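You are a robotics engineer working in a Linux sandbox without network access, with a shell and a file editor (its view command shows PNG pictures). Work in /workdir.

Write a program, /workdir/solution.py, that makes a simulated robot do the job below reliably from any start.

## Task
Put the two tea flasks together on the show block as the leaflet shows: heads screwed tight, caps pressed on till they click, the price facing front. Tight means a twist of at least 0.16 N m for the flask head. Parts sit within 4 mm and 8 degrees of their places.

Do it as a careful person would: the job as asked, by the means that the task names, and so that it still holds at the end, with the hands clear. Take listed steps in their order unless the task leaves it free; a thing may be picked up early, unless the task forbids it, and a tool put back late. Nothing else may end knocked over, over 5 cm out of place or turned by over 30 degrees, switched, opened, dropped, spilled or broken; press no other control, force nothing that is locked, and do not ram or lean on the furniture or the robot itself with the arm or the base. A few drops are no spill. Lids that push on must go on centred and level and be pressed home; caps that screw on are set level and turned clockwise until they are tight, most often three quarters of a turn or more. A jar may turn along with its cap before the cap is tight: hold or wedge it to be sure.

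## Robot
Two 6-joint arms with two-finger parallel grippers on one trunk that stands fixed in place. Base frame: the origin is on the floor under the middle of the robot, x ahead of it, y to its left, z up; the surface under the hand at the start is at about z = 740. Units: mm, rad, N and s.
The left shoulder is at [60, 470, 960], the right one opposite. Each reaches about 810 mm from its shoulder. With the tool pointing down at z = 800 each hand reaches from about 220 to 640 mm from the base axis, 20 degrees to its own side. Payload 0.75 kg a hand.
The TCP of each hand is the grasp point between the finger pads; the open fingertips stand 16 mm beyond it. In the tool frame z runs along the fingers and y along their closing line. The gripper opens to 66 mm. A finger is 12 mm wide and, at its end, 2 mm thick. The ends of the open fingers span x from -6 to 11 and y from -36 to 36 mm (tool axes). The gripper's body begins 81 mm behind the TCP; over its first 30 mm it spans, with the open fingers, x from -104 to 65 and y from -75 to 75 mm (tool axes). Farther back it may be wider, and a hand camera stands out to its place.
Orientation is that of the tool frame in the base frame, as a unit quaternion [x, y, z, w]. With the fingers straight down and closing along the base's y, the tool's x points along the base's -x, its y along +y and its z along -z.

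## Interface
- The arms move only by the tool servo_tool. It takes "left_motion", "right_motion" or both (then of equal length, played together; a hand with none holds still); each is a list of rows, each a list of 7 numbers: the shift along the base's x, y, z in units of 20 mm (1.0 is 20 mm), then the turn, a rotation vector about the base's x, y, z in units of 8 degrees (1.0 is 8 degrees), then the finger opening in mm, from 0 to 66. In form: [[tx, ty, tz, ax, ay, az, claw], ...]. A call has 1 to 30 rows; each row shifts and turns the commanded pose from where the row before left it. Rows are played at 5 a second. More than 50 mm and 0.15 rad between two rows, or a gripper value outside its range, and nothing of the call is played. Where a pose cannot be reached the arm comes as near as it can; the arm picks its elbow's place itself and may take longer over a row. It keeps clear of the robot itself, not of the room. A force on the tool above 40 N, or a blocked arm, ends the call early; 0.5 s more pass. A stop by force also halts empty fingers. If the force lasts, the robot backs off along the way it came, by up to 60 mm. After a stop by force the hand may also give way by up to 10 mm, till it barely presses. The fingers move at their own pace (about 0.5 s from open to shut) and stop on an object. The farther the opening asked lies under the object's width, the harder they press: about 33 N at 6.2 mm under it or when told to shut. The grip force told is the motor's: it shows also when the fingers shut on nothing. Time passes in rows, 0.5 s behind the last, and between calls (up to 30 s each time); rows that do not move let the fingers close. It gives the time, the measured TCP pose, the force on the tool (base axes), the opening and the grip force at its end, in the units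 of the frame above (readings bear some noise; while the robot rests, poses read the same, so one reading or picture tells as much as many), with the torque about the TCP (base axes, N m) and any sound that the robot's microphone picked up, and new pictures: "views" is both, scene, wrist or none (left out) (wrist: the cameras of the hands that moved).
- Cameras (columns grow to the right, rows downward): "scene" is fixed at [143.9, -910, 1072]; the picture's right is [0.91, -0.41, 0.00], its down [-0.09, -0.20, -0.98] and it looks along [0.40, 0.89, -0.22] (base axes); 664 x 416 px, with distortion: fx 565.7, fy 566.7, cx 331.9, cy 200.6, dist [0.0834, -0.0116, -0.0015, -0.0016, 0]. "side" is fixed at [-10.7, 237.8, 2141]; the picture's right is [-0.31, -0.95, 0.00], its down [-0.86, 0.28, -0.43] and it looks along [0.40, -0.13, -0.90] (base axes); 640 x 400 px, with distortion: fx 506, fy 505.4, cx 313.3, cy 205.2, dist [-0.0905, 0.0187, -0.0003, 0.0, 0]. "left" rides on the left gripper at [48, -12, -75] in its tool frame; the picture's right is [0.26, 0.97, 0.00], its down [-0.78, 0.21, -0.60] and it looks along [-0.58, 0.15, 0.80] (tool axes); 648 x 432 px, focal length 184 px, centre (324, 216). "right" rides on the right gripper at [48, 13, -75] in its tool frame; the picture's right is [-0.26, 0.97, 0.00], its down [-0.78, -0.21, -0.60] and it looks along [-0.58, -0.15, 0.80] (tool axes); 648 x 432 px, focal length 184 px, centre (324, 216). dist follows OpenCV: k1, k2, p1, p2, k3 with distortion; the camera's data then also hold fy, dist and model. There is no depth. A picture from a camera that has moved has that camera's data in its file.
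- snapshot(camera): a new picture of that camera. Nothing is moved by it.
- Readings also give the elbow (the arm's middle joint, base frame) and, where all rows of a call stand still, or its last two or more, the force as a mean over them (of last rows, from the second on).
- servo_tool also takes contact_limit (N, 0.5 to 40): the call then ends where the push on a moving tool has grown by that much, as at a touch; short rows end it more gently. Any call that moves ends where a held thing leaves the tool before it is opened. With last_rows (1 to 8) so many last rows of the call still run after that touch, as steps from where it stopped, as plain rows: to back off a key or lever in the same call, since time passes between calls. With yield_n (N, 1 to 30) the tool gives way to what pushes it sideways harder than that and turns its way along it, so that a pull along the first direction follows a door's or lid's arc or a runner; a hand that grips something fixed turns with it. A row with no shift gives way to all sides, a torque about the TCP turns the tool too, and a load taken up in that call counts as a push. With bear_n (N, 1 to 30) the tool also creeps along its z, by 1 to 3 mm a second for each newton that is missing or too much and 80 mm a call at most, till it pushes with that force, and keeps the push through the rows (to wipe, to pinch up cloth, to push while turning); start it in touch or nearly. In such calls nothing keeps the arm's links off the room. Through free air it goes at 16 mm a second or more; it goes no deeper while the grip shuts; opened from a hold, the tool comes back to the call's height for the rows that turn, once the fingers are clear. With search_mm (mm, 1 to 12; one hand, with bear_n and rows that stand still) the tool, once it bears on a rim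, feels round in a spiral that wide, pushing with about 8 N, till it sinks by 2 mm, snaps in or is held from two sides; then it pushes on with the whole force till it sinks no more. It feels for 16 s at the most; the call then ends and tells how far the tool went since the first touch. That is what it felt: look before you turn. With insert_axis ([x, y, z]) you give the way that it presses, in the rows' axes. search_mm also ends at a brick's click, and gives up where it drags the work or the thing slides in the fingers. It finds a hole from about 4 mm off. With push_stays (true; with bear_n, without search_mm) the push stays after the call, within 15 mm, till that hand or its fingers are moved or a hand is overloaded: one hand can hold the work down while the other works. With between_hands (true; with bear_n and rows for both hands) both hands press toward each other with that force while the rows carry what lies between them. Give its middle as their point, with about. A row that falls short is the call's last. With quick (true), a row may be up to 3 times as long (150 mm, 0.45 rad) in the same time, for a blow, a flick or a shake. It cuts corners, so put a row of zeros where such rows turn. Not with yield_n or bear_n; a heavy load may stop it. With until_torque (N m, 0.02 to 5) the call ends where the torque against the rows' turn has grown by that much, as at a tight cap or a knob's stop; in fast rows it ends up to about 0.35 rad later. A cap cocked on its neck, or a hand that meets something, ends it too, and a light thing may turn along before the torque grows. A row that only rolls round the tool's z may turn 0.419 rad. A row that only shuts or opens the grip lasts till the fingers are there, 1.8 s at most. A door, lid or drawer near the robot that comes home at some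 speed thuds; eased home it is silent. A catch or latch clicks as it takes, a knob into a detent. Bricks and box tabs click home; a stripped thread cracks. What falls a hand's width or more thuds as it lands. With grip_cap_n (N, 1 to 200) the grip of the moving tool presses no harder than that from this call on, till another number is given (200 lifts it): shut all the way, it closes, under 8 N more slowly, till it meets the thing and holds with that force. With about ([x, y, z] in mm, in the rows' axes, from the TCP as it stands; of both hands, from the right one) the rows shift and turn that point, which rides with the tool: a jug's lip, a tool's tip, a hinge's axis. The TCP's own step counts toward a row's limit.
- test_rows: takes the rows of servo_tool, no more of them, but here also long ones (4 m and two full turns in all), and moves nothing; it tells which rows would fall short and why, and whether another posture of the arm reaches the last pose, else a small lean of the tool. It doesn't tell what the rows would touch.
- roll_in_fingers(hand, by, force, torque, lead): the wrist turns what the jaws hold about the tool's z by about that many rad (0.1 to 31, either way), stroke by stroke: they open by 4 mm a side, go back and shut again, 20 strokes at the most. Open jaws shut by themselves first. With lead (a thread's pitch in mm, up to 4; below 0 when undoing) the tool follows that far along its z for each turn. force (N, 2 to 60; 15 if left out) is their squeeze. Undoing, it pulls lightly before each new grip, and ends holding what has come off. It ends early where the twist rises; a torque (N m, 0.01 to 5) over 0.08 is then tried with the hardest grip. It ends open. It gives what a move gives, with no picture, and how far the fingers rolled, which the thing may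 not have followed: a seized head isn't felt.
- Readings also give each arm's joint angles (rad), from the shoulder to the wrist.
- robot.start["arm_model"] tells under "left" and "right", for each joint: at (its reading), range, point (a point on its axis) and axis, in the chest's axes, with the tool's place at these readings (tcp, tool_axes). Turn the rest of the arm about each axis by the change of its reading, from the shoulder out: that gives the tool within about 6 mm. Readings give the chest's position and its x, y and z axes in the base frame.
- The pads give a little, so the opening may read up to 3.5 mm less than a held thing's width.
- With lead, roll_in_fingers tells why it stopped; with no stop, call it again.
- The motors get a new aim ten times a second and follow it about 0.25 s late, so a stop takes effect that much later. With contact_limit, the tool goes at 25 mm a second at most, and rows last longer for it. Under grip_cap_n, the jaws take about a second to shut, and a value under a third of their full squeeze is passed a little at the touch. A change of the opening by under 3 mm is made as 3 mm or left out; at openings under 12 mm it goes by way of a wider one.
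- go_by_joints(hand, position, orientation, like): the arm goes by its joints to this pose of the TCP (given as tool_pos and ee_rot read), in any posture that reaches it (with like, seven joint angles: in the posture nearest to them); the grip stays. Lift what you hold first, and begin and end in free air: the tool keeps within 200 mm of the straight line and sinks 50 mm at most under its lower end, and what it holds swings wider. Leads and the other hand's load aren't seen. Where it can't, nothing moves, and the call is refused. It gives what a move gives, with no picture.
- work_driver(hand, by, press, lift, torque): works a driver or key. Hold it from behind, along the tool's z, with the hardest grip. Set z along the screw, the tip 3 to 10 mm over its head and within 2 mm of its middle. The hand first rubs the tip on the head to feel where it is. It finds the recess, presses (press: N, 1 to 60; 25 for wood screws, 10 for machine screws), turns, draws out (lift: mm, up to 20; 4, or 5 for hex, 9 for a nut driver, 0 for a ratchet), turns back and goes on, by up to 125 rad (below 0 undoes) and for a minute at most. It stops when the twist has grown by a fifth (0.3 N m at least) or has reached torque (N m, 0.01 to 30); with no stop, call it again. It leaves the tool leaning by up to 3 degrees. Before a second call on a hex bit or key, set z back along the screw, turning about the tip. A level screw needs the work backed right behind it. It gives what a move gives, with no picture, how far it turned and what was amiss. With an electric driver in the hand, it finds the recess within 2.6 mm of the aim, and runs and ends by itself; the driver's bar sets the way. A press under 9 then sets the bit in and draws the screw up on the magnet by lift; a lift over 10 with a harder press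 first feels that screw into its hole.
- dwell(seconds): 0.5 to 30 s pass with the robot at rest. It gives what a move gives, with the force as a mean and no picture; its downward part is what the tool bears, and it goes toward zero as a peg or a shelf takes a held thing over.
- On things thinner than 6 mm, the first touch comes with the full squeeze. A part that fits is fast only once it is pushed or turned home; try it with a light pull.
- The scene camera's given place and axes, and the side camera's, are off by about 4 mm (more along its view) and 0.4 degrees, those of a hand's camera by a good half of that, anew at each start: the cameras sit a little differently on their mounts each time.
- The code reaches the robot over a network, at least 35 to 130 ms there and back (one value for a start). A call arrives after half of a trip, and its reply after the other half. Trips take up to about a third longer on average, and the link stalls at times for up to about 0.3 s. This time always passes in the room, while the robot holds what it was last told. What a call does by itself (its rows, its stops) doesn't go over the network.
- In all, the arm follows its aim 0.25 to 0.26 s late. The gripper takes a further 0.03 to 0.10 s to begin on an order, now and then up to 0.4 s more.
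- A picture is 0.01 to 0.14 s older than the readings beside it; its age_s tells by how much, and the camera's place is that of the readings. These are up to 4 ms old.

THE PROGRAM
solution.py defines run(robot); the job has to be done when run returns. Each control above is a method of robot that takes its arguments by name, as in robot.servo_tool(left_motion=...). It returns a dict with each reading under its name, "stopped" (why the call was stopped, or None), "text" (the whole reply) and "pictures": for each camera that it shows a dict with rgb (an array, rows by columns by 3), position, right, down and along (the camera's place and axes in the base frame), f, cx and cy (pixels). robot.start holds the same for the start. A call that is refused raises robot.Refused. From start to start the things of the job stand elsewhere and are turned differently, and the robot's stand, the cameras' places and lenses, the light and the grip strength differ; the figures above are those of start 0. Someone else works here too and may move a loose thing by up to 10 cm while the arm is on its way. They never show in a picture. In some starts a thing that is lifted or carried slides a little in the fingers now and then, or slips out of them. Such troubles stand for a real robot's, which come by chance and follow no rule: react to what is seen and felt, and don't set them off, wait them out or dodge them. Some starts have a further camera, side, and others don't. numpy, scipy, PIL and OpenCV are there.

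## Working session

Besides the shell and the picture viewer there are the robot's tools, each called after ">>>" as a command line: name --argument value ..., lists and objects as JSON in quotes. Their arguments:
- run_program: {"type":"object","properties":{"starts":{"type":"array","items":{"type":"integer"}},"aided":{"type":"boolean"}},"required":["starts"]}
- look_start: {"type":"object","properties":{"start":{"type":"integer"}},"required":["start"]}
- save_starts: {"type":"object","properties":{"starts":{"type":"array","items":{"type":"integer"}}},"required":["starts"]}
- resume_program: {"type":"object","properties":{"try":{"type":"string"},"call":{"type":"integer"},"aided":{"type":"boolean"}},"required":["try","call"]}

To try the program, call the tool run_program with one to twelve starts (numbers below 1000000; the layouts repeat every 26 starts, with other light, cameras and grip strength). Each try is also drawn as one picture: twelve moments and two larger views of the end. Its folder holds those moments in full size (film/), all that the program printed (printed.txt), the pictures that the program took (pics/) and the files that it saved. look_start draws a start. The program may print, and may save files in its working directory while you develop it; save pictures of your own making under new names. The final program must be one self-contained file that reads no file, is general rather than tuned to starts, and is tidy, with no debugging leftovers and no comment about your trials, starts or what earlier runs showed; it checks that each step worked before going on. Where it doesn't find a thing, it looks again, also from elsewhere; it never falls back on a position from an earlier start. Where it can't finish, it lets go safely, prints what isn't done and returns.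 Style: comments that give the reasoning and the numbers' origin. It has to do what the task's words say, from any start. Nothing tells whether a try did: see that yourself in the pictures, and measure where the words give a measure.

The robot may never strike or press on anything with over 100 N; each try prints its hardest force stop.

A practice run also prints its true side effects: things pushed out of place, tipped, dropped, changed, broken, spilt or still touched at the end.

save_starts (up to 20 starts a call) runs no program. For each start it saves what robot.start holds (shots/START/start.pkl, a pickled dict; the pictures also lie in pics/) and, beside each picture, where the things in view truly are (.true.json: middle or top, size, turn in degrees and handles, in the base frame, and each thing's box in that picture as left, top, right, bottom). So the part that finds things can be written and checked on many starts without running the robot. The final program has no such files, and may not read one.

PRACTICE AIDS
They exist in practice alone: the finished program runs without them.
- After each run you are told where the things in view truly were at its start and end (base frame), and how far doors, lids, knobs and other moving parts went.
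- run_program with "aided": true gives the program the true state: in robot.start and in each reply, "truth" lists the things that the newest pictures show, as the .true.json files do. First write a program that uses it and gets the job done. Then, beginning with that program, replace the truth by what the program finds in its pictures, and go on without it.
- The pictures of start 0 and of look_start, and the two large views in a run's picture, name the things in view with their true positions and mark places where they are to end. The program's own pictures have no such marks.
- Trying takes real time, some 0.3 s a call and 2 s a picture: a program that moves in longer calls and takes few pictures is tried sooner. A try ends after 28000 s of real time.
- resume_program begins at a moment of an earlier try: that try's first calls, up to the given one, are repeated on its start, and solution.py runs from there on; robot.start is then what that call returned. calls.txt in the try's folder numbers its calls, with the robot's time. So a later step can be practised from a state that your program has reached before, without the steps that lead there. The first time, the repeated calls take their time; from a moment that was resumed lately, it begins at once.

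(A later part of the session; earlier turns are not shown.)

```bash
cd /workdir; cat src/d_arm.py src/e_find.py
```

```text
# ----------------------------------------------------------------------------
# The arm. Link lengths and ranges are those of robot.start["arm_model"]. Its
# third joint is locked; the other six are counted so that both arms are alike.
# ----------------------------------------------------------------------------
SHOULDER = np.array([60.0, 470.0, 960.0])
UPPER_ARM, FOREARM, HAND = np.array([59.55, 0.0, 300.0]), 300.0, 199.7
JOINTS = [0, 1, 3, 4, 5, 6]
JOINT_SIGNS = {1: np.array([-1, 1, 1, -1, 1, -1]), -1: np.ones(6)}
JOINT_RANGE = np.array([(-3.05, 3.05), (-1.81, 1.22), (0.04, 3.10), (-3.05, 3.05), (-1.83, 2.19), (-3.05, 3.05)])
WRIST_REACH = 596.0                 # from the shoulder; rows fall short from about 597 mm on
STIFFNESS = np.array([140, 235, 360, 42, 97, 40])      # N m / rad, from the force read against the joints' lag
LAG_LEARNING = np.array([0.3, 0.7, 0.7, 0, 0.5, 0])    # the share of a miss that is put down to the lag
DOWN = np.diag([-1.0, 1.0, -1.0])   # the tool with its fingers straight down
OPEN = 66.0
PAD = np.array([4.0, 0.0, 8.0])     # the middle of the pads' last 16 mm, in the tool frame


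def chain(q):
    """The tool's pose in the shoulder's frame, and each joint's axis and a point on it."""
    R, axes, frames = np.eye(3), [], []
    for angle, (i, j, k) in zip(q, [(0, 1, 2), (2, 0, 1), (2, 0, 1), (0, 1, 2), (2, 0, 1), (0, 1, 2)]):
        step = np.eye(3)
        step[i, i] = step[j, j] = np.cos(angle)
        step[j, i], step[i, j] = np.sin(angle), -np.sin(angle)
        axes.append(R[:, k])
        R = R @ step
        frames.append(R)
    elbow = frames[1] @ UPPER_ARM
    wrist = elbow + FOREARM * frames[2][:, 2]
    return pose(wrist + HAND * R[:, 2], R), np.array(axes), np.array([0 * elbow, 0 * elbow, elbow] + [wrist] * 3)


def jacobian(q, point=(0, 0, 0)):
    T, axes, origins = chain(q)
    return np.vstack([np.cross(axes, apply(T, point) - origins).T, axes.T])


def postures(T):
    """The two elbow-up postures that give this tool pose; none where it is too far or too near."""
    wrist, upper = T[:3, 3] - HAND * T[:3, 2], np.linalg.norm(UPPER_ARM)
    reach, crank = np.linalg.norm(wrist), np.arctan2(UPPER_ARM[0], UPPER_ARM[2])
    if not 150 < reach < WRIST_REACH:
        return []
    bend = np.arccos((reach ** 2 - upper ** 2 - FOREARM ** 2) / (2 * upper * FOREARM))
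    lean = (np.arctan2(np.hypot(*wrist[:2]), wrist[2])
            - np.arctan2(FOREARM * np.sin(bend), upper + FOREARM * np.cos(bend)))
    first = [heading(wrist), lean - crank, bend + crank]
    M = chain(first + [0, 0, 0])[0][:3, :3].T @ T[:3, :3]
    roll, pitch, spin = heading(M[:, 2]), np.arccos(M[2, 2].clip(-1, 1)), np.arctan2(M[2, 1], -M[2, 0])
    return [np.r_[first, roll, pitch, spin], np.r_[first, wrap(roll + np.pi), -pitch, wrap(spin + np.pi)]]


def usual_lag(q, way):
    """How far each joint's command leads it (rad) while it moves the given way: friction and sag, as measured."""
    T, axes, _ = chain(q)
    lever, hanging = np.sin(q[1] + 0.2), axes @ np.cross(T[:3, 2], -EZ)
    lag = way * np.array([2.4, 0, 7.5, 1.7, 4.4, 2.0]) - np.array([0, 0, 4, 17 * hanging[3], 11 * hanging[4], 0])
    lag[1] = 3 - 13.5 * lever if way[1] > 0 else -30 - 29 * lever
    return lag / 1000


def finger(gap, side, corners):
    return (np.array(corners, float) + [0, (gap - OPEN) / 2, 0]) * [1, side, 1]


def gripper(gap):
    """The gripper as an obstacle. Sizes are the robot's data sheet's, shared out as the pictures show."""
    blade = [(x, y, z) for xs, ys, z in (((0, 10), (33, 36), 16), ((-27, 32), (39, 55), -50),
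                                         ((-22, 26), (39, 75), -81)) for x in xs for y in ys]
    return Shape(solids=[finger(gap, 1, blade), finger(gap, -1, blade)])


PALM = Shape(solids=[box((-32, 32), (-75, 75), (-111, -81)), box((-104, -25), (-26, 26), (-140, -81)),
                     box((30, 66), (-28, 28), (-105, -75)), box((-38, 38), (-42, 42), (-225, -111))])
PALM_SKIN = PALM.skin(20)
LINK = Shape(tubes=[(0, 42, 0, 300)])


def finger_screen(gap):
    """What the fingers hide from their own camera."""
    blade = [(9.6, 33, 17), (0.5, 33, 17), (-25, 39.5, -48), (-17, 40, -85), (24, 41, -85), (30, 41, -50),
             (20, 39, -36), (9.6, 36, 17), (0.5, 36, 17), (-17, 62, -85), (24, 62, -85), (30, 62, -50),
             (20, 56, -30), (-19, 62, -55)]
    return Shape(solids=[finger(gap, 1, blade), finger(gap, -1, blade), box((-30, 22), (-75, 75), (-110, -74))])


def finger_edges(gap):
    """The dark fingers' outlines in the tool frame, which tell how the camera sits on the hand."""
    lines = [((-0.2, 33.0, 15.1), (-22.9, 39.3, -46.5)), ((8.6, 33.1, 16), (1.2, 33.1, 16)),
             ((18.2, 55.5, -29.5), (9.3, 34.9, 16.1)), ((-17.3, 40.5, -58), (-17.5, 40.6, -66))]
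    shape = Shape(lines=[finger(gap, 1, line) for line in lines], step=(1, 1, 1))
    return [Body(shape, np.diag([1.0, side, 1, 1])) for side in (1, -1)]


class Trouble(Exception):
    """A step went otherwise than planned; the job looks again and decides anew."""


class Stopped(Trouble):
    """A move was cut short."""


class Arm:
    """One arm, seen in the kit's frame.

    The readings are degrees off the truth, but a few constants explain that to half a millimetre:
    the joints' zeros, the shoulder's place and the camera's seat. A Kalman filter learns them from
    every picture that shows the board or the block.
    """

    # One sigma (rad, mm) of: six joint zeros; shift and turn of the shoulder and of the camera's seat;
    # and the shift and turn of the tool that all this leaves unexplained at any one place.
    DOUBT = np.r_[np.array([1.5, 1, 1, 4.5, 1, 2.5]) * DEG, 10, 10, 4, np.array([0.5, 0.5, 1]) * DEG,
                  1.6, 1.6, 3, np.full(3, 0.3 * DEG), np.full(3, 0.5), np.full(3, 0.15 * DEG)]

    def __init__(self, robot, side, kit):
        self.robot, self.side, self.name = robot, side, 'left' if side > 0 else 'right'
        self.shoulder = SHOULDER * [1, side, 1]
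        self.stand = inv(kit) @ pose(self.shoulder)
        self.seat = pose((47.7, -12.7 * side, -75.45),
                         Rotation.from_euler('ZYX', [90 - 14.85 * side, 0, -36.65], degrees=True).as_matrix())
        self.x, self.P = np.zeros(24), np.diag(self.DOUBT ** 2)
        self.way, self.extra_lag = np.ones(6), {1: np.zeros(6), -1: np.zeros(6)}
        self.opening, self.heard = OPEN, ''
        self.held = self.in_hand = self.board = None
        self.shunned = []                       # postures in which the present part gave trouble
        self.read(robot.start)
        self.commanded(self.q)

    # -- where things are ------------------------------------------------------

    def read(self, reply):
        self.reply, self.gap = reply, reply[self.name + '_finger_gap']
        self.heard += reply.get('heard', '')
        q = np.array(reply[self.name + '_joint angles'])[JOINTS] * JOINT_SIGNS[self.side]
        # Angles are told to 1 mrad only, the tool's place to 0.1 mm: let that sharpen them.
        J, miss = jacobian(q)[:3], reply[self.name + '_tool_pos'] - self.shoulder - chain(q)[0][:3, 3]
        self.q = q + J.T @ np.linalg.solve(J @ J.T + 300 ** 2 * np.eye(3), miss)

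    def base(self, x=None):
        return moved(self.stand, (self.x if x is None else x)[6:12])

    def tool(self, q=None, x=None):
        x = self.x if x is None else x
        return moved(self.base(x) @ chain((self.q if q is None else q) + x[:6])[0], x[18:])

    def mount(self, x=None):
        return self.seat @ moved(np.eye(4), (self.x if x is None else x)[12:18])

    def solve(self, T, near=None):
        """The readings at which the tool truly has the pose T: all of them, or the one nearest to a posture."""
        found = [q - self.x[:6] for q in postures(inv(self.base()) @ moved(T, -self.x[18:]))]
        found = [q for q in found if (q > JOINT_RANGE[:, 0] + 0.02).all() and (q < JOINT_RANGE[:, 1] - 0.02).all()]
        return found if near is None else min(found, key=lambda q: np.abs(q - near).sum(), default=None)

    def dislike(self, q):
        """The cost of a posture for being like those that have just given trouble."""
        return 2 * sum(np.abs(q - other).max() < 0.2 for other in self.shunned)

    def bodies(self):
        """The arm as an obstacle to sight and to the other arm."""
        joints = apply(self.base(), chain(self.q + self.x[:6])[2][1:4])
        links = [Body(LINK, pose(a, Rotation.align_vectors([b - a], [EZ])[0].as_matrix()))
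                 for a, b in zip(joints, joints[1:])]
        return links + [Body(PALM, self.tool()), Body(gripper(self.gap), self.tool())]

    # -- calibration -----------------------------------------------------------

    def learn(self, picture, camera, bodies, others, tries):
        """Update the constants from a picture of known bodies; camera(x) is its pose as they predict it.

        tries are (stages, start in sigmas along the most doubtful way); the first good fit ends them.
        """
        picture.T = camera(self.x)
        H = np.stack([twist(camera(self.x + 1e-3 * d), picture.T) for d in np.diag(self.DOUBT)], 1) / (1e-3 * self.DOUBT)
        # Sorted so that the first freedom is the one that moves the picture most, a turn counting at 200 mm.
        scale = np.repeat([1.0, 200.0], 3)
        spread, axes = np.linalg.eigh(H @ self.P @ H.T * np.outer(scale, scale))
        free = (axes * np.sqrt(spread))[:, ::-1] / scale[:, None]
        # The bodies moving one way is the camera moving the other.
        fits = (Fit([picture], bodies, others, picture.eye, -free, stages, start * np.eye(6)[0]) for stages, start in tries)
        _, fit = best_of(((f.total - f.a @ f.a / 4) / (f.count + 10), f) for f in fits)
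        if fit and fit.support > 0.42 and fit.a @ fit.a < 60:
            gain = self.P @ H.T @ np.linalg.inv(free).T
            step = gain @ fit.a
            self.x = self.x + step
            self.P = self.P - gain @ (np.eye(6) - fit.doubt) @ gain.T
            # Some doubt returns: for the curvature over a long step, and so that the filter never goes deaf.
            self.P += np.diag((0.02 * self.DOUBT) ** 2 + (0.02 * self.DOUBT * np.abs(step / self.DOUBT).max()) ** 2)
            picture.T = camera(self.x)
        return fit.support if fit else 0

    def locate(self, picture, landmarks, others, rough=False):
        """Place a picture from the hand's camera in the kit's frame by the landmarks in it."""
        self.x[18:], self.P[18:], self.P[:, 18:] = 0, 0, 0
        self.P[18:, 18:] = np.diag(self.DOUBT[18:] ** 2)
        sight = (picture, lambda x: self.tool(picture.q, x) @ self.mount(x), landmarks, others)
        if rough:
            self.learn(*sight, [(((50, True), (25, True), (10, True)), start) for start in (0, -1, 1, -2, 2)])
        picture.support = self.learn(*sight, [(((6, True), (3, False)), 0), (((20, True), (8, True), (3, False)), 0)])

    def snapshot(self, rough=False):
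        reply = self.call('snapshot', camera=self.name)
        picture = Picture(reply['pictures'][self.name])
        if rough:
            self.learn(picture, self.mount, finger_edges(self.gap), [],
                       [(((16, True), (6, True), (3, True)), start) for start in (0, -1, 1)])
        picture.q, picture.screens = self.q, [Body(finger_screen(self.gap), inv(self.mount()))]
        return picture

    # -- motion ----------------------------------------------------------------

    def call(self, control, **arguments):
        try:
            reply = getattr(self.robot, control)(**arguments)
        except self.robot.Refused as refusal:
            raise Trouble(f'{control} was refused: {refusal}')
        if self.name + '_joint angles' in reply:
            self.read(reply)
        return reply

    def commanded(self, q):
        """Rows count from the commanded pose, which no reading tells, so it is kept track of."""
        self.order, self.command, self.push = q, chain(q)[0], np.zeros(3)

    def jump(self, q):
        """Go by joints through free air; that sets the commanded pose exactly."""
        before, target, like = self.q, chain(q)[0], np.zeros(7)
        like[JOINTS] = q * JOINT_SIGNS[self.side]
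        self.call('go_by_joints', hand=self.name, position=(target[:3, 3] + self.shoulder).tolist(),
                  orientation=Rotation.from_matrix(target[:3, :3]).as_quat().tolist(), like=like.tolist())
        self.commanded(q)
        self.way = np.where(self.q >= before, 1.0, -1.0)

    def play(self, path, push=(0, 0, 0), free=True):
        """Lead the joints through the postures, a row each, while the pads come to push with the given force.

        The joints are springs with friction, so each is commanded ahead by its lag, and by the
        deflection that the push takes. In free air, what they still miss corrects the lags.
        """
        aim, moving, rows = self.q, np.zeros(6, bool), []
        pushes = np.linspace(self.push, push, len(path) + 1)[1:]
        waist = self.order[0] - aim[0]
        for k, (q, self.push) in enumerate(zip(path, pushes)):
            # A joint with next to nothing to do keeps its command, and so stays put in its friction.
            goes = (np.abs(q - aim) > 0.0005) | moving & ((q - aim) * self.way > 0)
            self.way, aim, moving = np.where(goes, np.sign(q - aim), self.way), np.where(goes, q, aim), moving | goes
            lag = usual_lag(aim, self.way) + np.where(self.way > 0, self.extra_lag[1], self.extra_lag[-1])
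            if moving[0]:                       # the waist is hardly damped: a sudden lead would make it coast
                lag[0] = waist = waist + (lag[0] - waist) / min(3, len(path) - k)
            self.order = np.where(moving, aim + lag, self.order)
            load = jacobian(aim + self.x[:6], PAD)[:3].T @ self.push / 1000
            target = chain(self.order + load / STIFFNESS)[0]
            step = twist(target, self.command)
            n = int(max(np.linalg.norm(step[:3]) / 48, np.linalg.norm(step[3:]) / 0.145)) + 1
            rows += [np.r_[step[:3] / 20 / n, step[3:] / (8 * DEG) / n, self.opening].tolist()] * n
            self.command = target
        for k in range(0, len(rows), 30):
            self.servo(rows[k:k + 30])
        if free:
            miss = np.where(moving, aim - self.q, 0).clip(-0.02, 0.02) * LAG_LEARNING
            for way, extra in self.extra_lag.items():
                extra[:] = (extra + miss * np.where(self.way == way, 1, 0.3)).clip(-0.03, 0.03)

    def servo(self, rows, **options):
        reply = self.call('servo_tool', **{self.name + '_motion': rows}, **options)
        cut_short = reply['stopped'] or next((key for key in reply if 'out of reach' in key), None)
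        if cut_short:
            self.commanded(self.q)              # after a stop the command is the measured pose
            raise Stopped(f'the {self.name} arm stopped: {cut_short}')

    def grip(self, opening, force=None):
        """Work the fingers while the arm's command stays as it is; a gentle grip takes a second to shut."""
        self.opening = float(np.clip(opening, 0, OPEN))
        row = [0] * 6 + [self.opening]
        self.servo([row]) if force is None else self.servo([row] * 3, grip_cap_n=force)

    def follow(self, poses, q=None):
        """Postures through the poses, going on from the posture q; None where the arm cannot follow."""
        q, path = self.q if q is None else q, []
        for T in poses:
            before, q = q, self.solve(T, q)
            if q is None or np.abs(q - before).max() > 0.5:
                return None
            path.append(q)
        return path

    def line(self, T, step=8.0, q=None):
        """Postures that lead the pads straight to where the pose T has them, slow at both ends."""
        origin = self.tool(q) @ pose(PAD)
        way = twist(T @ pose(PAD), origin)
        shares = eased(max(np.linalg.norm(way[:3]), 150 * np.linalg.norm(way[3:])) / step)
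        return self.follow([moved(origin, share * way) @ pose(-PAD) for share in shares], q)

    def glide(self, T, step=8.0, **options):
        self.play(self.sure(self.line(T, step)), **options)

    def sure(self, path):
        if path is None:
            raise Trouble(f'the {self.name} arm cannot go that way')
        return path

    def near(self, T, point, within, q=None):
        """Whether the given point of the tool is where the pose T has it; height and tilt matter least."""
        miss = apply(T, point) - apply(self.tool(q), point)
        turn = np.linalg.norm(twist(T, self.tool(q))[3:])
        return np.hypot(*miss[:2]) < within and abs(miss[2]) < 2 + within and turn < (0.7 + within) * DEG

    def settle(self, T, point=PAD, within=0.8):
        """Correct the pose. The wrist has little friction, so it takes up small misses alone; the
        big joints stop true only after a run-up, so for a larger miss the hand comes down anew.
        The wrist follows its command to half a degree only, which is why this can take a few goes."""
        weights = np.array([1, 1, 0.15, 35, 35, 35])
        for _ in range(4):
            if self.near(T, point, within):
                return
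            miss = np.r_[apply(T, point) - apply(self.tool(), point), twist(T, self.tool())[3:]]
            J = np.kron(np.eye(2), self.base()[:3, :3]) @ jacobian(self.q + self.x[:6], point)[:, 3:]
            J = J * weights[:, None]
            nudge = np.r_[0, 0, 0, np.linalg.solve(J.T @ J + 4 * np.eye(3), J.T @ (miss * weights))]
            if self.near(T, point, 0.8 * within, self.q + nudge):
                self.play([self.q + share * nudge for share in (0.5, 0.9, 1)], free=False)
            else:
                rise = self.sure(self.line(shifted(T, 8 * EZ), 3))
                self.play(rise + self.sure(self.line(T, 3, rise[-1])))


def eased(rows):
    """Shares of a way that takes this many rows at full speed; the slow end keeps the joints from coasting."""
    n = int(np.ceil(1.5 * rows)) + 1
    t = np.arange(1, n + 1) / n
    return t * t * (3 - 2 * t)


def swing(q0, q1, step=40.0):
    """Postures along the straight way in joint space."""
    longest = max(np.linalg.norm(jacobian(q) @ (q1 - q0) * np.repeat([1, 300], 3)) for q in (q0, (q0 + q1) / 2, q1))
    return [q0 + share * (q1 - q0) for share in eased(max(longest, 150 * np.abs(q1 - q0).max()) / step)]


# ----------------------------------------------------------------------------
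# Finding a part: its colour votes for places, and its edges decide.
# ----------------------------------------------------------------------------
CELL = 4.0
GRID = np.stack(np.meshgrid(np.arange(-380, 290, CELL), np.arange(-580, 581, CELL), indexing='ij'), -1)


def beyond(xy, x_range, y_range):
    """How far places lie outside a rectangle along x and along y; negative inside."""
    return np.abs(xy - [np.mean(x_range), np.mean(y_range)]) - [np.ptp(x_range) / 2, np.ptp(y_range) / 2]


def floor_under(xy):
    z = np.where(beyond(xy, BOARD_X, BOARD_Y).max(-1) < 0, BOARD_TOP, TABLE_TOP)
    for stand in STANDS.values():
        z = np.where(np.linalg.norm(xy - stand[:2], axis=-1) < 25, BOARD_TOP + 8, z)
    return np.where(beyond(xy, BLOCK_X, BLOCK_Y).max(-1) < 0, BLOCK_TOP, z)


def board_colour(picture, things):
    """The board's log-colour in this picture, which stands for light and camera; None if too little is seen."""
    points = np.array(list(itertools.product(np.linspace(*BOARD_X, 20)[1:-1], np.linspace(*BOARD_Y, 44)[1:-1],
                                             [BOARD_TOP + 0.1])))
    seen = points[picture.sees(points, things, -3)]
    return np.median(picture.at(picture.log, picture.project(seen)), 0) if len(seen) > 40 else None


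@functools.lru_cache(24)
def colour_votes(picture, colour):
    """A map of the picture: 1 on this colour, -1 on bare board or wood, 0 elsewhere."""
    r, g, b = np.moveaxis(picture.log - picture.board, 2, 0)
    light, warm, green = (r + g + b) / 3, r - b, g - (r + b) / 2
    # The limits lie midway between the colours' clusters, measured against the board under many lights.
    bare = ((light > -0.35) & (np.abs(warm) < 0.06) & (np.abs(green) < 0.04)
            | (light > -0.2) & (warm > 0.47) & (np.abs(green - 0.05) < 0.07))
    own = {'black': light < -0.65, 'green': (green > 0.15) & (warm < 0.52), 'yellow': (green > 0.16) & (warm > 0.6),
           'steel': (np.abs(green - 0.02) < 0.08) & (warm < 0.62),
           'red': (green < -0.08) | (light > -0.2) & (green < 0.02)}[colour]
    return np.where(bare, -1, own).astype(np.float32)


def covered(picture, things):
    """A map of the picture: where it shows the robot or one of these things."""
    pixels = np.stack(np.meshgrid(*(np.arange(1, n, 3) for n in picture.size)), -1)
    rays = np.c_[(pixels.reshape(-1, 2) - picture.centre) / picture.f, np.ones(pixels.size // 2)] @ picture.T[:3, :3].T
    ends = picture.eye + rays * ((picture.eye[2] - TABLE_TOP) / np.maximum(-rays[:, 2:], 0.1))
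    known = ~picture.sees(ends, things, -2.5)
    return cv2.resize(known.reshape(pixels.shape[:2]).astype(np.uint8), tuple(picture.size),
                      interpolation=cv2.INTER_NEAREST) > 0


def attitudes(kind):
    """The ways that a part can rest, as lists of poses over the point under its middle."""
    headings = [rot(a * DEG * EZ) for a in range(0, 360, 15)]
    if kind is SIGN:
        return [[pose(R=R) for R in headings if R[0, 0] > 0]]
    if kind is RING:
        return [[pose(R=R) for R in headings]]
    # On its side a part leans from its widest rim down to its foot.
    foot = kind.shape.tubes[0][1]
    over = rot((np.pi / 2 - np.arcsin((kind.width / 2 - foot) / kind.height)) * EY)
    return [[pose()], [pose(R=R) @ pose((-kind.height / 2, 0, foot), over) for R in headings]]


def restings(kind, xy, attitude):
    """The poses that the part may have at this place: near the board's edge it may lean over it."""
    outside = beyond(xy, BOARD_X, BOARD_Y)
    out, radius = outside.max(), kind.shape.tubes[0][1] if kind.round else 0
    if not -6 < out < radius + 6 or attitude[2, 2] < 0.9:
        return [pose(np.r_[xy, floor_under(xy)]) @ attitude]
    outward = np.eye(3)[outside.argmax()] * np.sign(xy[outside.argmax()])
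    tilt = np.arcsin(min((BOARD_TOP - TABLE_TOP) / (radius + max(out, 0) + 1e-6), 1))
    leaning = pose(np.r_[xy, TABLE_TOP + radius * np.sin(tilt)] - outward * np.sin(tilt) * kind.height / 2,
                   rot(tilt * np.cross(EZ, outward)))
    return [T @ attitude for T, possible in ((pose(np.r_[xy, BOARD_TOP]), out < 8), (leaning, kind.round),
                                             (pose(np.r_[xy, TABLE_TOP]), out > radius - 6)) if possible]


def rest_freedom(part, shift, turn):
    """How a part at rest may be off: one that stands on a level face can only slide and spin."""
    level = part.T[2, 2] > 0.999
    return freedom((shift, shift, 0.7 if level else 2),
                   (0.3 if level else 3,) * 2 + (0 if part.kind.round and level else turn,))


def judge(part, pictures, things, free, about=None, outlines_first=True):
    """Lay the part on the edges near its pose: (score, pose). The score is the share of its edges
    that are found, less where its colour is missing; true poses get about 0.7, others under 0.45."""
    fit = Fit(pictures, [part], things, part.middle if about is None else about, free, ((8, outlines_first), (3, False)))
    T = spun_like(fit.move @ part.T, part.T) if part.kind.round else fit.move @ part.T
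    points = apply(T, part.kind.inside)
    votes = np.concatenate([p.at(colour_votes(p, part.colour), p.project(points[p.sees(points, things)]))
                            for p in pictures])
    colour = votes.sum() / (np.abs(votes).sum() + 0.1 * len(votes) + 1)
    if part.placed and not (votes < 0).any():   # of a flask, often just the steel neck is in sight
        colour = max(colour, 0.5)
    return fit.total / (fit.count + 10) * min(colour + 0.3, 1), T


def best_of(sightings, enough=0.62):
    """The best of some (score, pose), which are worked out only until one is good enough."""
    best = 0, None
    for sighting in sightings:
        best = max(best, sighting, key=lambda s: s[0])
        if best[0] > enough:
            break
    return best


def sightings_near(part, pictures, things, free, spread=6):
    """Fits from the part's pose and, as one may catch on a shadow, from some places round it."""
    for by in np.vstack([np.zeros(3), circle(spread, 0, 5)]):
        for outlines_first in (True, False):
            yield judge(part.at(shifted(part.T, by)), pictures, things, free, outlines_first=outlines_first)


def by_loop(ring, pictures, things):
    """(score, pose) of a ring spun to where its loop is seen; its circles fit however it is spun."""
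    poses = [ring.T @ spin(a * DEG) for a in range(0, 360, 4)]
    points, votes = np.vstack([apply(T, LOOP.inside[:40]) for T in poses]), 0
    for picture in pictures:
        yellow = picture.at(colour_votes(picture, 'yellow'), picture.project(points)) > 0.3
        votes += (np.where(yellow, 1, -0.5) * picture.sees(points, things)).reshape(len(poses), -1).sum(1)
    free, foot, band = freedom(0.7, (0, 0, 4), ring.T[:3, :3]), ring.T[:3, 3], Body(Shape(RING.shape.tubes), ring.T)
    score, T = best_of(judge(Part(LOOP, 0, 'yellow', poses[k]), pictures, things + [band], free, foot)
                       for k in np.argsort(-votes)[:4] if votes[k] > 8)
    # The whole ring then shows how much of the loop's offset is the ring's play.
    return score, judge(ring.at(T), pictures, things, free, foot, False)[1] if score > 0.35 else ring.T


def search(part, pictures, coloured, wooden, allowed):
    """The best (score, pose) for the part on the allowed cells; other coloured things get no votes."""
    kind, floor, things = part.kind, floor_under(GRID), coloured + wooden
    maps = [np.minimum(colour_votes(picture, part.colour), ~covered(picture, coloured)) for picture in pictures]

    @functools.lru_cache(None)
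    def layer(level):
        points = np.dstack([GRID, floor + level * 2 * CELL + 3])
        uvs = [picture.project(points) for picture in pictures]
        votes = sum(p.at(m, uv) * p.shows(uv) for p, m, uv in zip(pictures, maps, uvs))
        return np.pad(votes, 25)

    def rough_sightings(poses):
        scores = np.zeros((len(poses), *floor.shape), np.float32)
        for score, attitude in zip(scores, poses):
            for i, j, level in np.round((apply(attitude, kind.inside) - 3 * EZ) / [CELL, CELL, 2 * CELL]).astype(int):
                score += layer(max(level, 0))[25 + i:, 25 + j:][:floor.shape[0], :floor.shape[1]] / len(kind.inside)
        best = scores.max(0) * allowed
        for _ in range(4):
            i, j = np.unravel_index(best.argmax(), best.shape)
            if best[i, j] < 0.3:
                return
            best[np.linalg.norm(GRID - GRID[i, j], axis=2) < 45] = 0
            k = scores[:, i, j].argmax()
            # A colour blob hardly tells how a lying part is turned, nor its two ends apart.
            tries = poses[k % 2::2] if abs(poses[k][2, 2]) < 0.9 else [poses[k]]
            guesses = [part.at(T) for attitude in tries for T in restings(kind, GRID[i, j], attitude)]
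            yield best_of((judge(guess, pictures, things, rest_freedom(guess, 5, 12)) for guess in guesses), 1)

    def sightings():
        for poses in attitudes(kind):
            for score, T in rough_sightings(poses):
                yield score, T
                if score > 0.15:
                    yield from sightings_near(part.at(T), pictures, things, rest_freedom(part.at(T), 5, 12), 8)

    def has_room(T):
        return T is not None and all((thing.distance(apply(T, kind.inside), 1) < -1).mean() < 0.15 for thing in coloured)

    score, T = best_of(sighting for sighting in sightings() if has_room(sighting[1]))
    return score, by_loop(part.at(T), pictures, things)[1] if kind is RING and score else T
```

```bash
cd /workdir; cat src/f_room.py src/g_hands.py
```

```text
# ----------------------------------------------------------------------------
# What stands where, and how a hand gets past it.
# ----------------------------------------------------------------------------
# Viewpoints (place, azimuth, tilt) with y counted toward the arm's own side. The first is where a hand
# waits; the first four show that half of the table between them, the rest see behind the taller things.
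VIEWS = [((-200, 340, 950), -15, 5), ((-40, 330, 960), 20, 20), ((-120, 150, 960), -60, 15), ((-230, 150, 930), 25, -5),
         ((0, 210, 950), -50, 35), ((-120, 430, 930), 50, 10), ((-240, 250, 900), -70, 0)]
FOUND, LIKELY = 0.5, 0.3            # scores at which a part is taken as found, and as worth a closer look


def locate_kit(picture):
    """The kit's frame in the base frame, to a centimetre or two."""
    fits = []
    for x, y in itertools.product(range(425, 726, 75), range(-240, 241, 60)):
        guess = pose((x, y, 0))
        fit = Fit([picture], [Body(b.shape, guess @ b.T) for b in (BOARD, BLOCK)], [], np.array([x, y, BLOCK_TOP]),
                  freedom((60, 60, 8), (0.5, 0.5, 6)), ((40, True), (15, True), (5, True)))
        fits.append((fit.total, fit.support, fit.move @ guess))
    _, support, T = max(fits, key=lambda f: f[0])
    if support < 0.45:
        raise Trouble('the board with the show block is not made out')
    return pose(np.r_[apply(T, (0, 0, BLOCK_TOP))[:2], 0], rot(heading(T[:3, 0]) * EZ))


def tool_axes(azimuth, tilt):
    """Fingers down, then leaning by tilt toward the azimuth; they close across that direction."""
    return rot(azimuth * EZ) @ rot(-tilt * EY) @ DOWN


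def strain(q, easy_reach=570):
    """How awkward a posture is for fine work: near full stretch or a joint's stop, the wrist straight or wound up."""
    reach, spare = np.linalg.norm(chain(q)[2][3]), np.minimum(q - JOINT_RANGE[:, 0], JOINT_RANGE[:, 1] - q)
    spare[1] *= 2                       # the shoulder moves the hand farthest, so it needs the least spare
    return ((max(reach - easy_reach, 0) / 8) ** 2 + (max(0.35 - abs(q[4]), 0) / 0.12) ** 2
            + (max(0.2 - spare.min(), 0) / 0.04) ** 2 + 0.3 * q[3] ** 2 + 0.1 * q[5] ** 2
            + 100 * (reach > WRIST_REACH - 4))


@functools.lru_cache(None)
def finger_skin(gap):
    return gripper(gap).skin(7)


class Room:
    def __init__(self, robot, kit):
        self.arms = {side: Arm(robot, side, kit) for side in (1, -1)}
        colours = {RING: 'yellow', STRAINER: 'steel', CAP: 'yellow', SIGN: 'red'}
        self.parts = {(kind, side): Part(kind, side, colours.get(kind, 'black' if side > 0 else 'green'))
                      for kind in STACK for side in ((0,) if kind is SIGN else (1, -1))}
        self.block = pose()                     # how far the show block, which lies loose, has moved
        self.leaflet = Body(easel(25), pose())  # its place varies by that much, till it is measured
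        # The robot's own platform reaches to x = 170 in the base frame.
        self.platform = Body(Shape(solids=[box((-200, 175), (-700, 700), (0, 880))]), inv(kit))

    # -- seeing ----------------------------------------------------------------

    def show_block(self):
        return [Body(body.shape, self.block @ body.T) for body in SHOW_BLOCK]

    def coloured(self, *but):
        for arm in self.arms.values():
            if arm.held:
                arm.held.T = arm.tool() @ arm.in_hand
        return [self.leaflet, self.platform] + [p for p in self.parts.values() if p.T is not None and p not in but]

    def things(self, *but):
        return self.coloured(*but) + FITTINGS + self.show_block()

    def look(self, arm, rough=False):
        picture = arm.snapshot(rough)
        picture.other_arm = self.arms[-arm.side].bodies()
        arm.locate(picture, [BOARD] + self.show_block(), self.coloured() + FITTINGS, rough)
        colour = board_colour(picture, self.things())
        picture.board = arm.board = arm.board if colour is None else colour
        return picture

    def survey(self):
        """Calibrate both arms on the board, and find the parts in the same pictures."""
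        for arm in self.arms.values():
            arm.jump(self.viewpoint(arm, (-200, 340, 980), 0, 0))
        pictures = {}
        for side, arm in self.arms.items():
            pictures[side] = []
            for k, view in enumerate(VIEWS[:4]):
                self.travel(arm, self.viewpoint(arm, *view))
                pictures[side].append(self.look(arm, rough=k < 2))
            for picture in pictures[side]:      # the first ones were placed by an arm that knew less
                arm.locate(picture, [BOARD] + self.show_block(), self.coloured() + FITTINGS)
            if np.median([picture.support for picture in pictures[side]]) < 0.45:
                raise Trouble(f'the {arm.name} camera does not make out the board')
            self.park(arm)
        pictures[0] = pictures[1] + pictures[-1]
        fit = max((Fit(pictures[0], [LEAFLET], [], LEAFLET.shape.bounds[0] * [1, 0, 1], freedom((6, 15, 0), (0, 0, 1)),
                       ((10, True), (4, True)), (0, start, 0)) for start in (0, -1.3, 1.3)), key=lambda f: f.support)
        if fit.support > 0.5:
            self.leaflet = Body(easel(3), fit.move)
        # Tall and plainly coloured parts first, so that they are not taken for the others.
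        for kind in (FLASK, HEAD, BOOT, RING, CAP, SIGN, STRAINER):
            for part in (p for p in self.parts.values() if p.kind is kind):
                self.spot(part, pictures[part.side], FOUND, GRID[..., 1] * part.side > -30)

    def spot(self, part, pictures, needed, allowed=True):
        """Search the pictures for a part whose place is not known; True if it is found."""
        for place in part.not_at:
            allowed = allowed & (np.linalg.norm(GRID - place, axis=2) > 50)
        score, T = search(part, pictures, self.coloured(part), FITTINGS + self.show_block(), allowed)
        part.T = T if score > needed else None
        return part.T is not None

    def tour(self, side):
        """Pictures from one viewpoint after another, beginning on that side."""
        for side in (side, -side):
            arm = self.use(side)
            for view in VIEWS:
                self.travel(arm, self.viewpoint(arm, *view))
                yield self.look(arm)

    def inspect(self, arm, point):
        """A picture of that point on the block, from as near and as steeply above as the arm manages with ease."""
        options, ahead = [], heading(point - arm.base()[:3, 3])
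        for aside, rise, distance, tilt in itertools.product((0, -25, 25), (55, 45, 35), (190, 240, 300, 370), (15, 30)):
            R = tool_axes(ahead + aside * DEG, tilt * DEG)
            eye = point - distance * rot((ahead + aside * DEG) * EZ) @ rot(rise * DEG * EY) @ EX
            options += [(strain(q, 560) + distance / 50 - rise / 10 + abs(aside) / 25 - tilt / 30, q)
                        for q in arm.solve(pose(eye - R @ arm.seat[:3, 3], R))]
        options.sort(key=lambda option: option[0])
        arm.opening = OPEN
        self.travel(arm, arm.sure(next((q for _, q in options if self.clearance(arm, [q], OPEN) > 16), None)))
        picture = self.look(arm)
        self.watch_block(arm, picture)
        return picture

    def confirm(self, part, picture, needed=0.35):
        """Sharpen the pose of a part at rest; False if it is not where it was."""
        others, guesses = self.things(part), [part]
        if part.placed and len(Edges(picture, [part], others, 1).points) < 40:
            return True                         # too little of it is in sight to tell
        if not part.placed and part.kind.round and lean(part.T) < 25 * DEG:
            guesses += [part.at(T) for T in restings(part.kind, part.middle[:2], pose()) if lean(T) + lean(part.T) > 0.1]
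        # A part in its place has little play, so there the nearest fair fit is the right one.
        doubt, enough = (1.5, 0.5) if part.placed else (3, 0.62)
        score, T = best_of((best_of(sightings_near(guess, [picture], others, rest_freedom(guess, doubt, 4), 2 * doubt),
                                    enough) for guess in guesses), enough)
        if score <= needed:
            return False
        if part.placed:                         # what is stacked there stands on one axis, seen or not
            for other in self.parts.values():
                if other.placed and other.side == part.side:
                    other.T = pose(np.r_[T[:2, 3], other.T[2, 3]], other.T[:3, :3])
        else:
            part.T = by_loop(part.at(T), [picture], others)[1] if part.kind is RING else T
        return True

    def watch_block(self, arm, picture):
        """Measure the show block against the board, since work on it can shift it."""
        arm.locate(picture, [BOARD], self.things())
        fit = Fit([picture], self.show_block(), self.coloured() + FITTINGS, apply(self.block, BLOCK_TOP * EZ),
                  freedom((4, 4, 0), (0, 0, 2)), ((16, True), (6, True), (3, False)))
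        if fit.support > 0.45:
            self.block = fit.move @ self.block

    # -- getting about ---------------------------------------------------------

    def clearance(self, arm, path, gap, load=None, but=(), cap=20):
        """The least room (mm) that the hand, the forearm and a load (its points in the tool frame) keep."""
        fine = finger_skin(round(gap)) if load is None else np.vstack([finger_skin(round(gap)), load])
        points, spare = [], np.r_[np.zeros(len(fine)), np.full(len(PALM_SKIN), 3), np.full(6, 45)]
        for q in path:
            elbow, wrist = apply(arm.base(), chain(q + arm.x[:6])[2][2:4])
            points += [apply(arm.tool(q), np.vstack([fine, PALM_SKIN])), np.linspace(elbow, wrist, 6)]
        points, spare = np.vstack(points), np.tile(spare, len(path))
        obstacles = [TABLE, BOARD] + self.things(arm.held, *but) + self.arms[-arm.side].bodies()
        return min((body.distance(points, cap + 45) - spare).min() for body in obstacles).clip(None, cap)

    @staticmethod
    def raised(arm, q, z):
        """A posture with the tool at the height z, drawn toward the shoulder if the reach asks for it."""
        T = arm.tool(q)
        back = unit((arm.base()[:3, 3] - T[:3, 3]) * [1, 1, 0])
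        options = (arm.solve(shifted(T, (z - T[2, 3]) * EZ + pull * back), q) for pull in range(0, 160, 15))
        return q if z <= T[2, 3] else next((option for option in options if option is not None), None)

    def travel(self, arm, goal):
        """Take the hand to a posture: empty over the height of a flask, loaded no higher than needed."""
        load = apply(arm.in_hand, arm.held.kind.skin) if arm.held else None
        gap = arm.gap if arm.held else arm.opening
        # The hand trails its command by some millimetres; at either end it may be nearer than that to things.
        needed = min(14, self.clearance(arm, [arm.q, goal], gap, load) - 1.5)
        start, end = arm.tool()[:3, 3], arm.tool(goal)[:3, 3]
        lowest = 925 if not arm.held and np.linalg.norm(end - start) > 60 else min(start[2], end[2])
        for z in [lowest] + list(np.arange(max(start[2], end[2], lowest), 1130, 25)):
            stops = [arm.q, self.raised(arm, arm.q, z), self.raised(arm, goal, z), goal]
            if any(stop is None for stop in stops):
                continue
            legs = [(a, b) for a, b in zip(stops, stops[1:]) if a is not b]
            if all(self.clearance(arm, swing(a, b, 18), gap, load) >= needed for a, b in legs):
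                return arm.play([q for a, b in legs for q in swing(a, b, 30 if arm.held else 40)])
        raise Trouble(f'no free way for the {arm.name} hand')

    @staticmethod
    def viewpoint(arm, place, azimuth, tilt):
        T = pose(np.multiply(place, [1, arm.side, 1]), tool_axes(azimuth * arm.side * DEG, tilt * DEG))
        return arm.sure(min(arm.solve(T), key=strain, default=None))

    def parked(self, arm):
        return np.abs(self.viewpoint(arm, *VIEWS[0]) - arm.q).max() < 0.1

    def park(self, arm):
        if not self.parked(arm):
            self.travel(arm, self.viewpoint(arm, *VIEWS[0]))

    def use(self, side):
        """The arm of that side, once the other is out of its way."""
        self.park(self.arms[-side])
        return self.arms[side]


# ----------------------------------------------------------------------------
# Taking a part and setting it down.
# ----------------------------------------------------------------------------
ALL_ROUND = np.arange(-180, 180, 10) * DEG


def grasp(height, azimuth, tilt, point=PAD):
    """The tool's pose in a part's frame, with the pads on either side of its axis."""
    R = tool_axes(azimuth, tilt)
    return pose(height * EZ - R @ point, R)


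def grasps(part):
    """The ways to hold a part. A round one is spun to suit instead; the fingers must miss a ring's loop."""
    azimuths = {RING: [a for a in ALL_ROUND if abs(np.sin(a)) < 0.8], SIGN: [0, np.pi]}.get(part.kind, [0])
    holds, tilts = [(part.kind.grip_height, PAD)], range(0, 76, 5)
    if lean(part.T) > 45 * DEG:
        tilts = range(0, 176, 3)
        if part.kind is STRAINER:       # its rim may lie out of reach, and its foot just within that of the pads' ends
            holds += [(15, PAD), (9, PAD + (1.5, 0, 4))]
    return [grasp(height, azimuth, tilt * DEG, point) for height, point in holds for azimuth in azimuths for tilt in tilts]


def opening_for(part, tool):
    """The opening that leaves 9 mm on either side of the part where the pads are."""
    height = apply(inv(part.T) @ tool, PAD)[2]
    widths = [2 * outer for _, outer, low, high in part.shape.tubes if low - 12 < height < high + 12]
    return min(OPEN, max(widths, default=part.kind.width) + 18)


def backed(tool, by):
    """The tool drawn up by that much, and back, which spares reach."""
    way = EZ - tool[:3, 2]
    return shifted(tool, by * way / way[2])


def clear_of(part, tool, over=26):
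    """The tool backed off till its pads are that high over the part; the fingertips hang 9 mm lower."""
    return backed(tool, max(apply(part.T, part.kind.skin)[:, 2].max() - apply(tool, PAD)[2], 4) + over)


class Hands(Room):
    # -- planning --------------------------------------------------------------

    @staticmethod
    def stances(arm, part, T, G, setting):
        """(cost, the part's pose, posture) for the grasp G on the part at T, cheapest first."""
        found = []
        for angle in ALL_ROUND if part.kind.round or setting and part.kind is RING else [0]:
            spun = T @ spin(angle)
            _, slope, upward = (spun @ G)[2, :3]
            if abs(slope) < 0.3 and upward < -0.2:              # the fingers close level, and come from above
                # A ring that arrives turned wrongly can be put right, but that takes more work.
                cost = 30 * slope ** 2 + (3 + abs(angle) if part.kind is RING and abs(angle) > DEG else 0)
                cost += 3.5 * max(upward + np.cos(40 * DEG), 0)     # a flat hand's camera sees little of the board
                found += [(cost + strain(q) + arm.dislike(q), spun, q) for q in arm.solve(spun @ G)]
        return sorted(found, key=lambda stance: stance[0])

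    def crowding(self, arm, part, T, q):
        """The cost of what stands round the open hand at this posture and on its ways in; None if it hits."""
        there, tool = part.at(T), arm.tool(q)
        opening = opening_for(there, tool)
        ways = [arm.line(end, 25, q) for end in (clear_of(there, tool), shifted(tool, (STACK[part.kind][2] + 25) * EZ))]
        if any(way is None for way in ways):
            return None
        room = self.clearance(arm, [q] + ways[0] + ways[1], opening, but=[part], cap=10)
        hand = apply(tool, np.vstack([finger_skin(round(opening)), PALM_SKIN]))
        fits = arm.held or there.distance(hand, 5).min() > 1
        return (1 - room / 10) ** 2 * 3 if room > 1 and fits else None

    def best_stance(self, arm, part, stances):
        best = None
        for cost, T, q in stances:
            if best and cost >= best[0] or cost > 14:
                break
            crowding = self.crowding(arm, part, T, q)
            if crowding is not None and (best is None or cost + crowding < best[0]):
                best = cost + crowding, T, q
        return best

    def plan(self, arm, part, goal):
        """(cost, grasp, the part's pose, posture) to take the part so that it can be set at goal, or None."""
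        options = []
        for G in grasps(part):
            taking = self.stances(arm, part, part.T, G, False)
            setting = taking and self.stances(arm, part, goal, G, True)
            if setting:
                options.append((taking[0][0] + setting[0][0], G, taking, setting))
        best = None
        for least, G, taking, setting in sorted(options, key=lambda option: option[0]):
            if best and least >= best[0]:
                break
            taking = self.best_stance(arm, part, taking)
            setting = taking and self.best_stance(arm, part, setting)
            if setting and (best is None or taking[0] + setting[0] < best[0]):
                best = taking[0] + setting[0], G, *taking[1:]
        return best

    def free_places(self, part, arms):
        """A few roomy, level places within easy reach of these arms."""
        xy = GRID[::5, ::5].reshape(-1, 2)
        xy = xy[(np.abs(beyond(xy, BOARD_X, BOARD_Y).max(1)) > 40) & (beyond(xy, BLOCK_X, BLOCK_Y).max(1) > 45)
                & (np.abs(xy[:, 1]) < BOARD_Y[1])]
        points = np.c_[xy, floor_under(xy) + 5]
        room = np.min([body.distance(points, 100) for body in self.things(part)], 0)
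        cost = (100 - room) / 15 + np.max([np.abs(np.linalg.norm(xy - a.base()[:2, 3], axis=1) - 460) for a in arms], 0) / 30
        cost += np.maximum(beyond(xy, BOARD_X, BOARD_Y).max(1), 0) / 50
        for _ in range(3):
            place = xy[cost.argmin()]
            cost[np.linalg.norm(xy - place, axis=1) < 70] = np.inf
            yield place

    def rests(self, part, arms):
        """Poses in which a part can be put aside: standing if that can be done, else lying."""
        places = list(self.free_places(part, arms))
        for poses, xy in itertools.product(attitudes(part.kind), places):
            for attitude in poses[::2]:
                yield pose(np.r_[xy, floor_under(xy)]) @ attitude

    # -- the part in the fingers -----------------------------------------------

    def check_held(self, arm, picture):
        """Measure how the part sits in the fingers: it can slide and swivel between the pads."""
        part, tool = arm.held, arm.tool()
        if not self.holds(arm):
            raise Trouble(f'the {part.name} is not in the fingers')
        others, pad = self.things(part), apply(tool, PAD)
        free = freedom((2, 0.6, 2), (1, 3, 1), tool[:3, :3])
        forward = np.cross(tool[:3, 1], EZ)
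        slides = [(0, 0, 0)] + sorted(itertools.product((0, -5, 5, -10, -16), (0, -5, 5), (0, -12, 12)),
                                      key=lambda s: np.linalg.norm(np.multiply(s, (1, 1.2, 0.6))))
        guesses = (shifted(turned(part.T, swivel * DEG * tool[:3, 1], pad), down * EZ + ahead * forward)
                   for down, ahead, swivel in slides)
        sightings = (judge(part.at(T), [picture], others, free, pad, outlines_first)
                     for T in guesses for outlines_first in (False, True))
        # Threads and rims offer false edges, so a slide has to earn its place.
        sightings = ((score - 0.008 * np.linalg.norm(T[:3, 3] - part.T[:3, 3]), T) for score, T in sightings)
        score, T = best_of(itertools.islice(sightings, 6), 0.66)
        if score < 0.55:
            score, T = best_of(itertools.chain([(score, T)], sightings), 0.55)
        if score < 0.35:
            raise Trouble(f'the {part.name} sits oddly in the fingers')
        arm.in_hand = inv(tool) @ T

    @staticmethod
    def holds(arm):
        """Fingers that are told to shut stay apart only on a thing."""
        return arm.opening == 0 and arm.gap > 0.6 * arm.held.kind.width

    # -- taking and setting ----------------------------------------------------

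    def pick(self, arm, part, plan):
        """Take the part, looking thrice on the way in; False if it has moved, and must be planned for anew."""
        _, G, part.T, q = plan

        def stays():
            planned, picture = part.T, self.look(arm)
            if not self.confirm(part, picture):
                self.lose(part, picture)
            if part.T is not None and np.linalg.norm(twist(part.T, planned) * np.repeat([1, 80], 3)) < 12:
                return True
            self.withdraw(arm, part.at(planned))
            return False

        arm.opening = opening_for(part, part.T @ G)
        self.travel(arm, arm.sure(arm.solve(clear_of(part, part.T @ G), q)))
        if not stays():
            return False
        arm.glide(clear_of(part, part.T @ G, 15), step=4)
        if not stays():
            return False
        arm.settle(clear_of(part, part.T @ G, 15), within=1.2)
        arm.glide(backed(part.T @ G, 4), step=6)
        if not stays():
            return False
        arm.glide(part.T @ G, step=3)
        arm.settle(part.T @ G, within=1.3)
        arm.grip(0, part.kind.grip_force)
        arm.held, arm.in_hand, part.not_at = part, inv(arm.tool()) @ part.T, []
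        if not self.holds(arm):
            raise Trouble(f'the fingers shut without the {part.name}')
        part.unplace()
        self.lift(arm, shifted(arm.tool(), max(25, STACK[part.kind][2] + 12) * EZ))
        self.check_held(arm, self.look(arm))
        return True

    def lose(self, part, picture):
        """The part is not where it was. It may have been moved a little way, so search this picture first."""
        place = part.middle[:2]
        if not self.spot(part, [picture], FOUND, np.linalg.norm(GRID - place, axis=2) < 130):
            part.not_at.append(place)

    def release(self, arm):
        part, arm.held = arm.held, None
        part.T = arm.tool() @ arm.in_hand
        arm.grip(opening_for(part, arm.tool()))
        self.withdraw(arm, part)

    def withdraw(self, arm, part):
        if self.clearance(arm, [arm.q], arm.opening) < 20 or part.distance(apply(arm.tool(), [PAD]), 60)[0] < 25:
            self.lift(arm, clear_of(part, arm.tool()))

    @staticmethod
    def lift(arm, T):
        """Go up to the pose T; where the reach runs out, swing up about the shoulder instead."""
        angle = (T[2, 3] - arm.tool()[2, 3]) / np.linalg.norm((T - arm.base())[:2, 3])
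        arm.play(arm.line(T) or swing(arm.q, arm.q - angle * np.eye(6)[1], 8))

    def hover(self, arm, goal, height):
        """Bring the held part to that height over goal; gives how it is to be spun there, None if it cannot be."""
        stance = self.best_stance(arm, arm.held, self.stances(arm, arm.held, goal, inv(arm.in_hand), True))
        if stance is None:
            return None
        _, T, q = stance
        self.travel(arm, arm.sure(arm.solve(shifted(T, height * EZ) @ inv(arm.in_hand), q)))
        return inv(goal) @ T

    def set_down(self, arm, rest):
        """Put the held part on a free place; False if the way it is held does not allow that pose."""
        spun = self.hover(arm, rest, 25)
        if spun is None:
            return False
        try:
            self.check_held(arm, self.look(arm))
        except Trouble:
            if not self.holds(arm):
                raise
        arm.glide(shifted(rest @ spun, -1.5 * EZ) @ inv(arm.in_hand), step=4, free=False)
        part = arm.held
        self.release(arm)
        part.T = rest @ spun
        return True

    def put_aside(self, arm):
        if not any(self.set_down(arm, rest) for rest in self.rests(arm.held, [arm])):
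            raise Trouble(f'there is no place for the {arm.held.name}')
```

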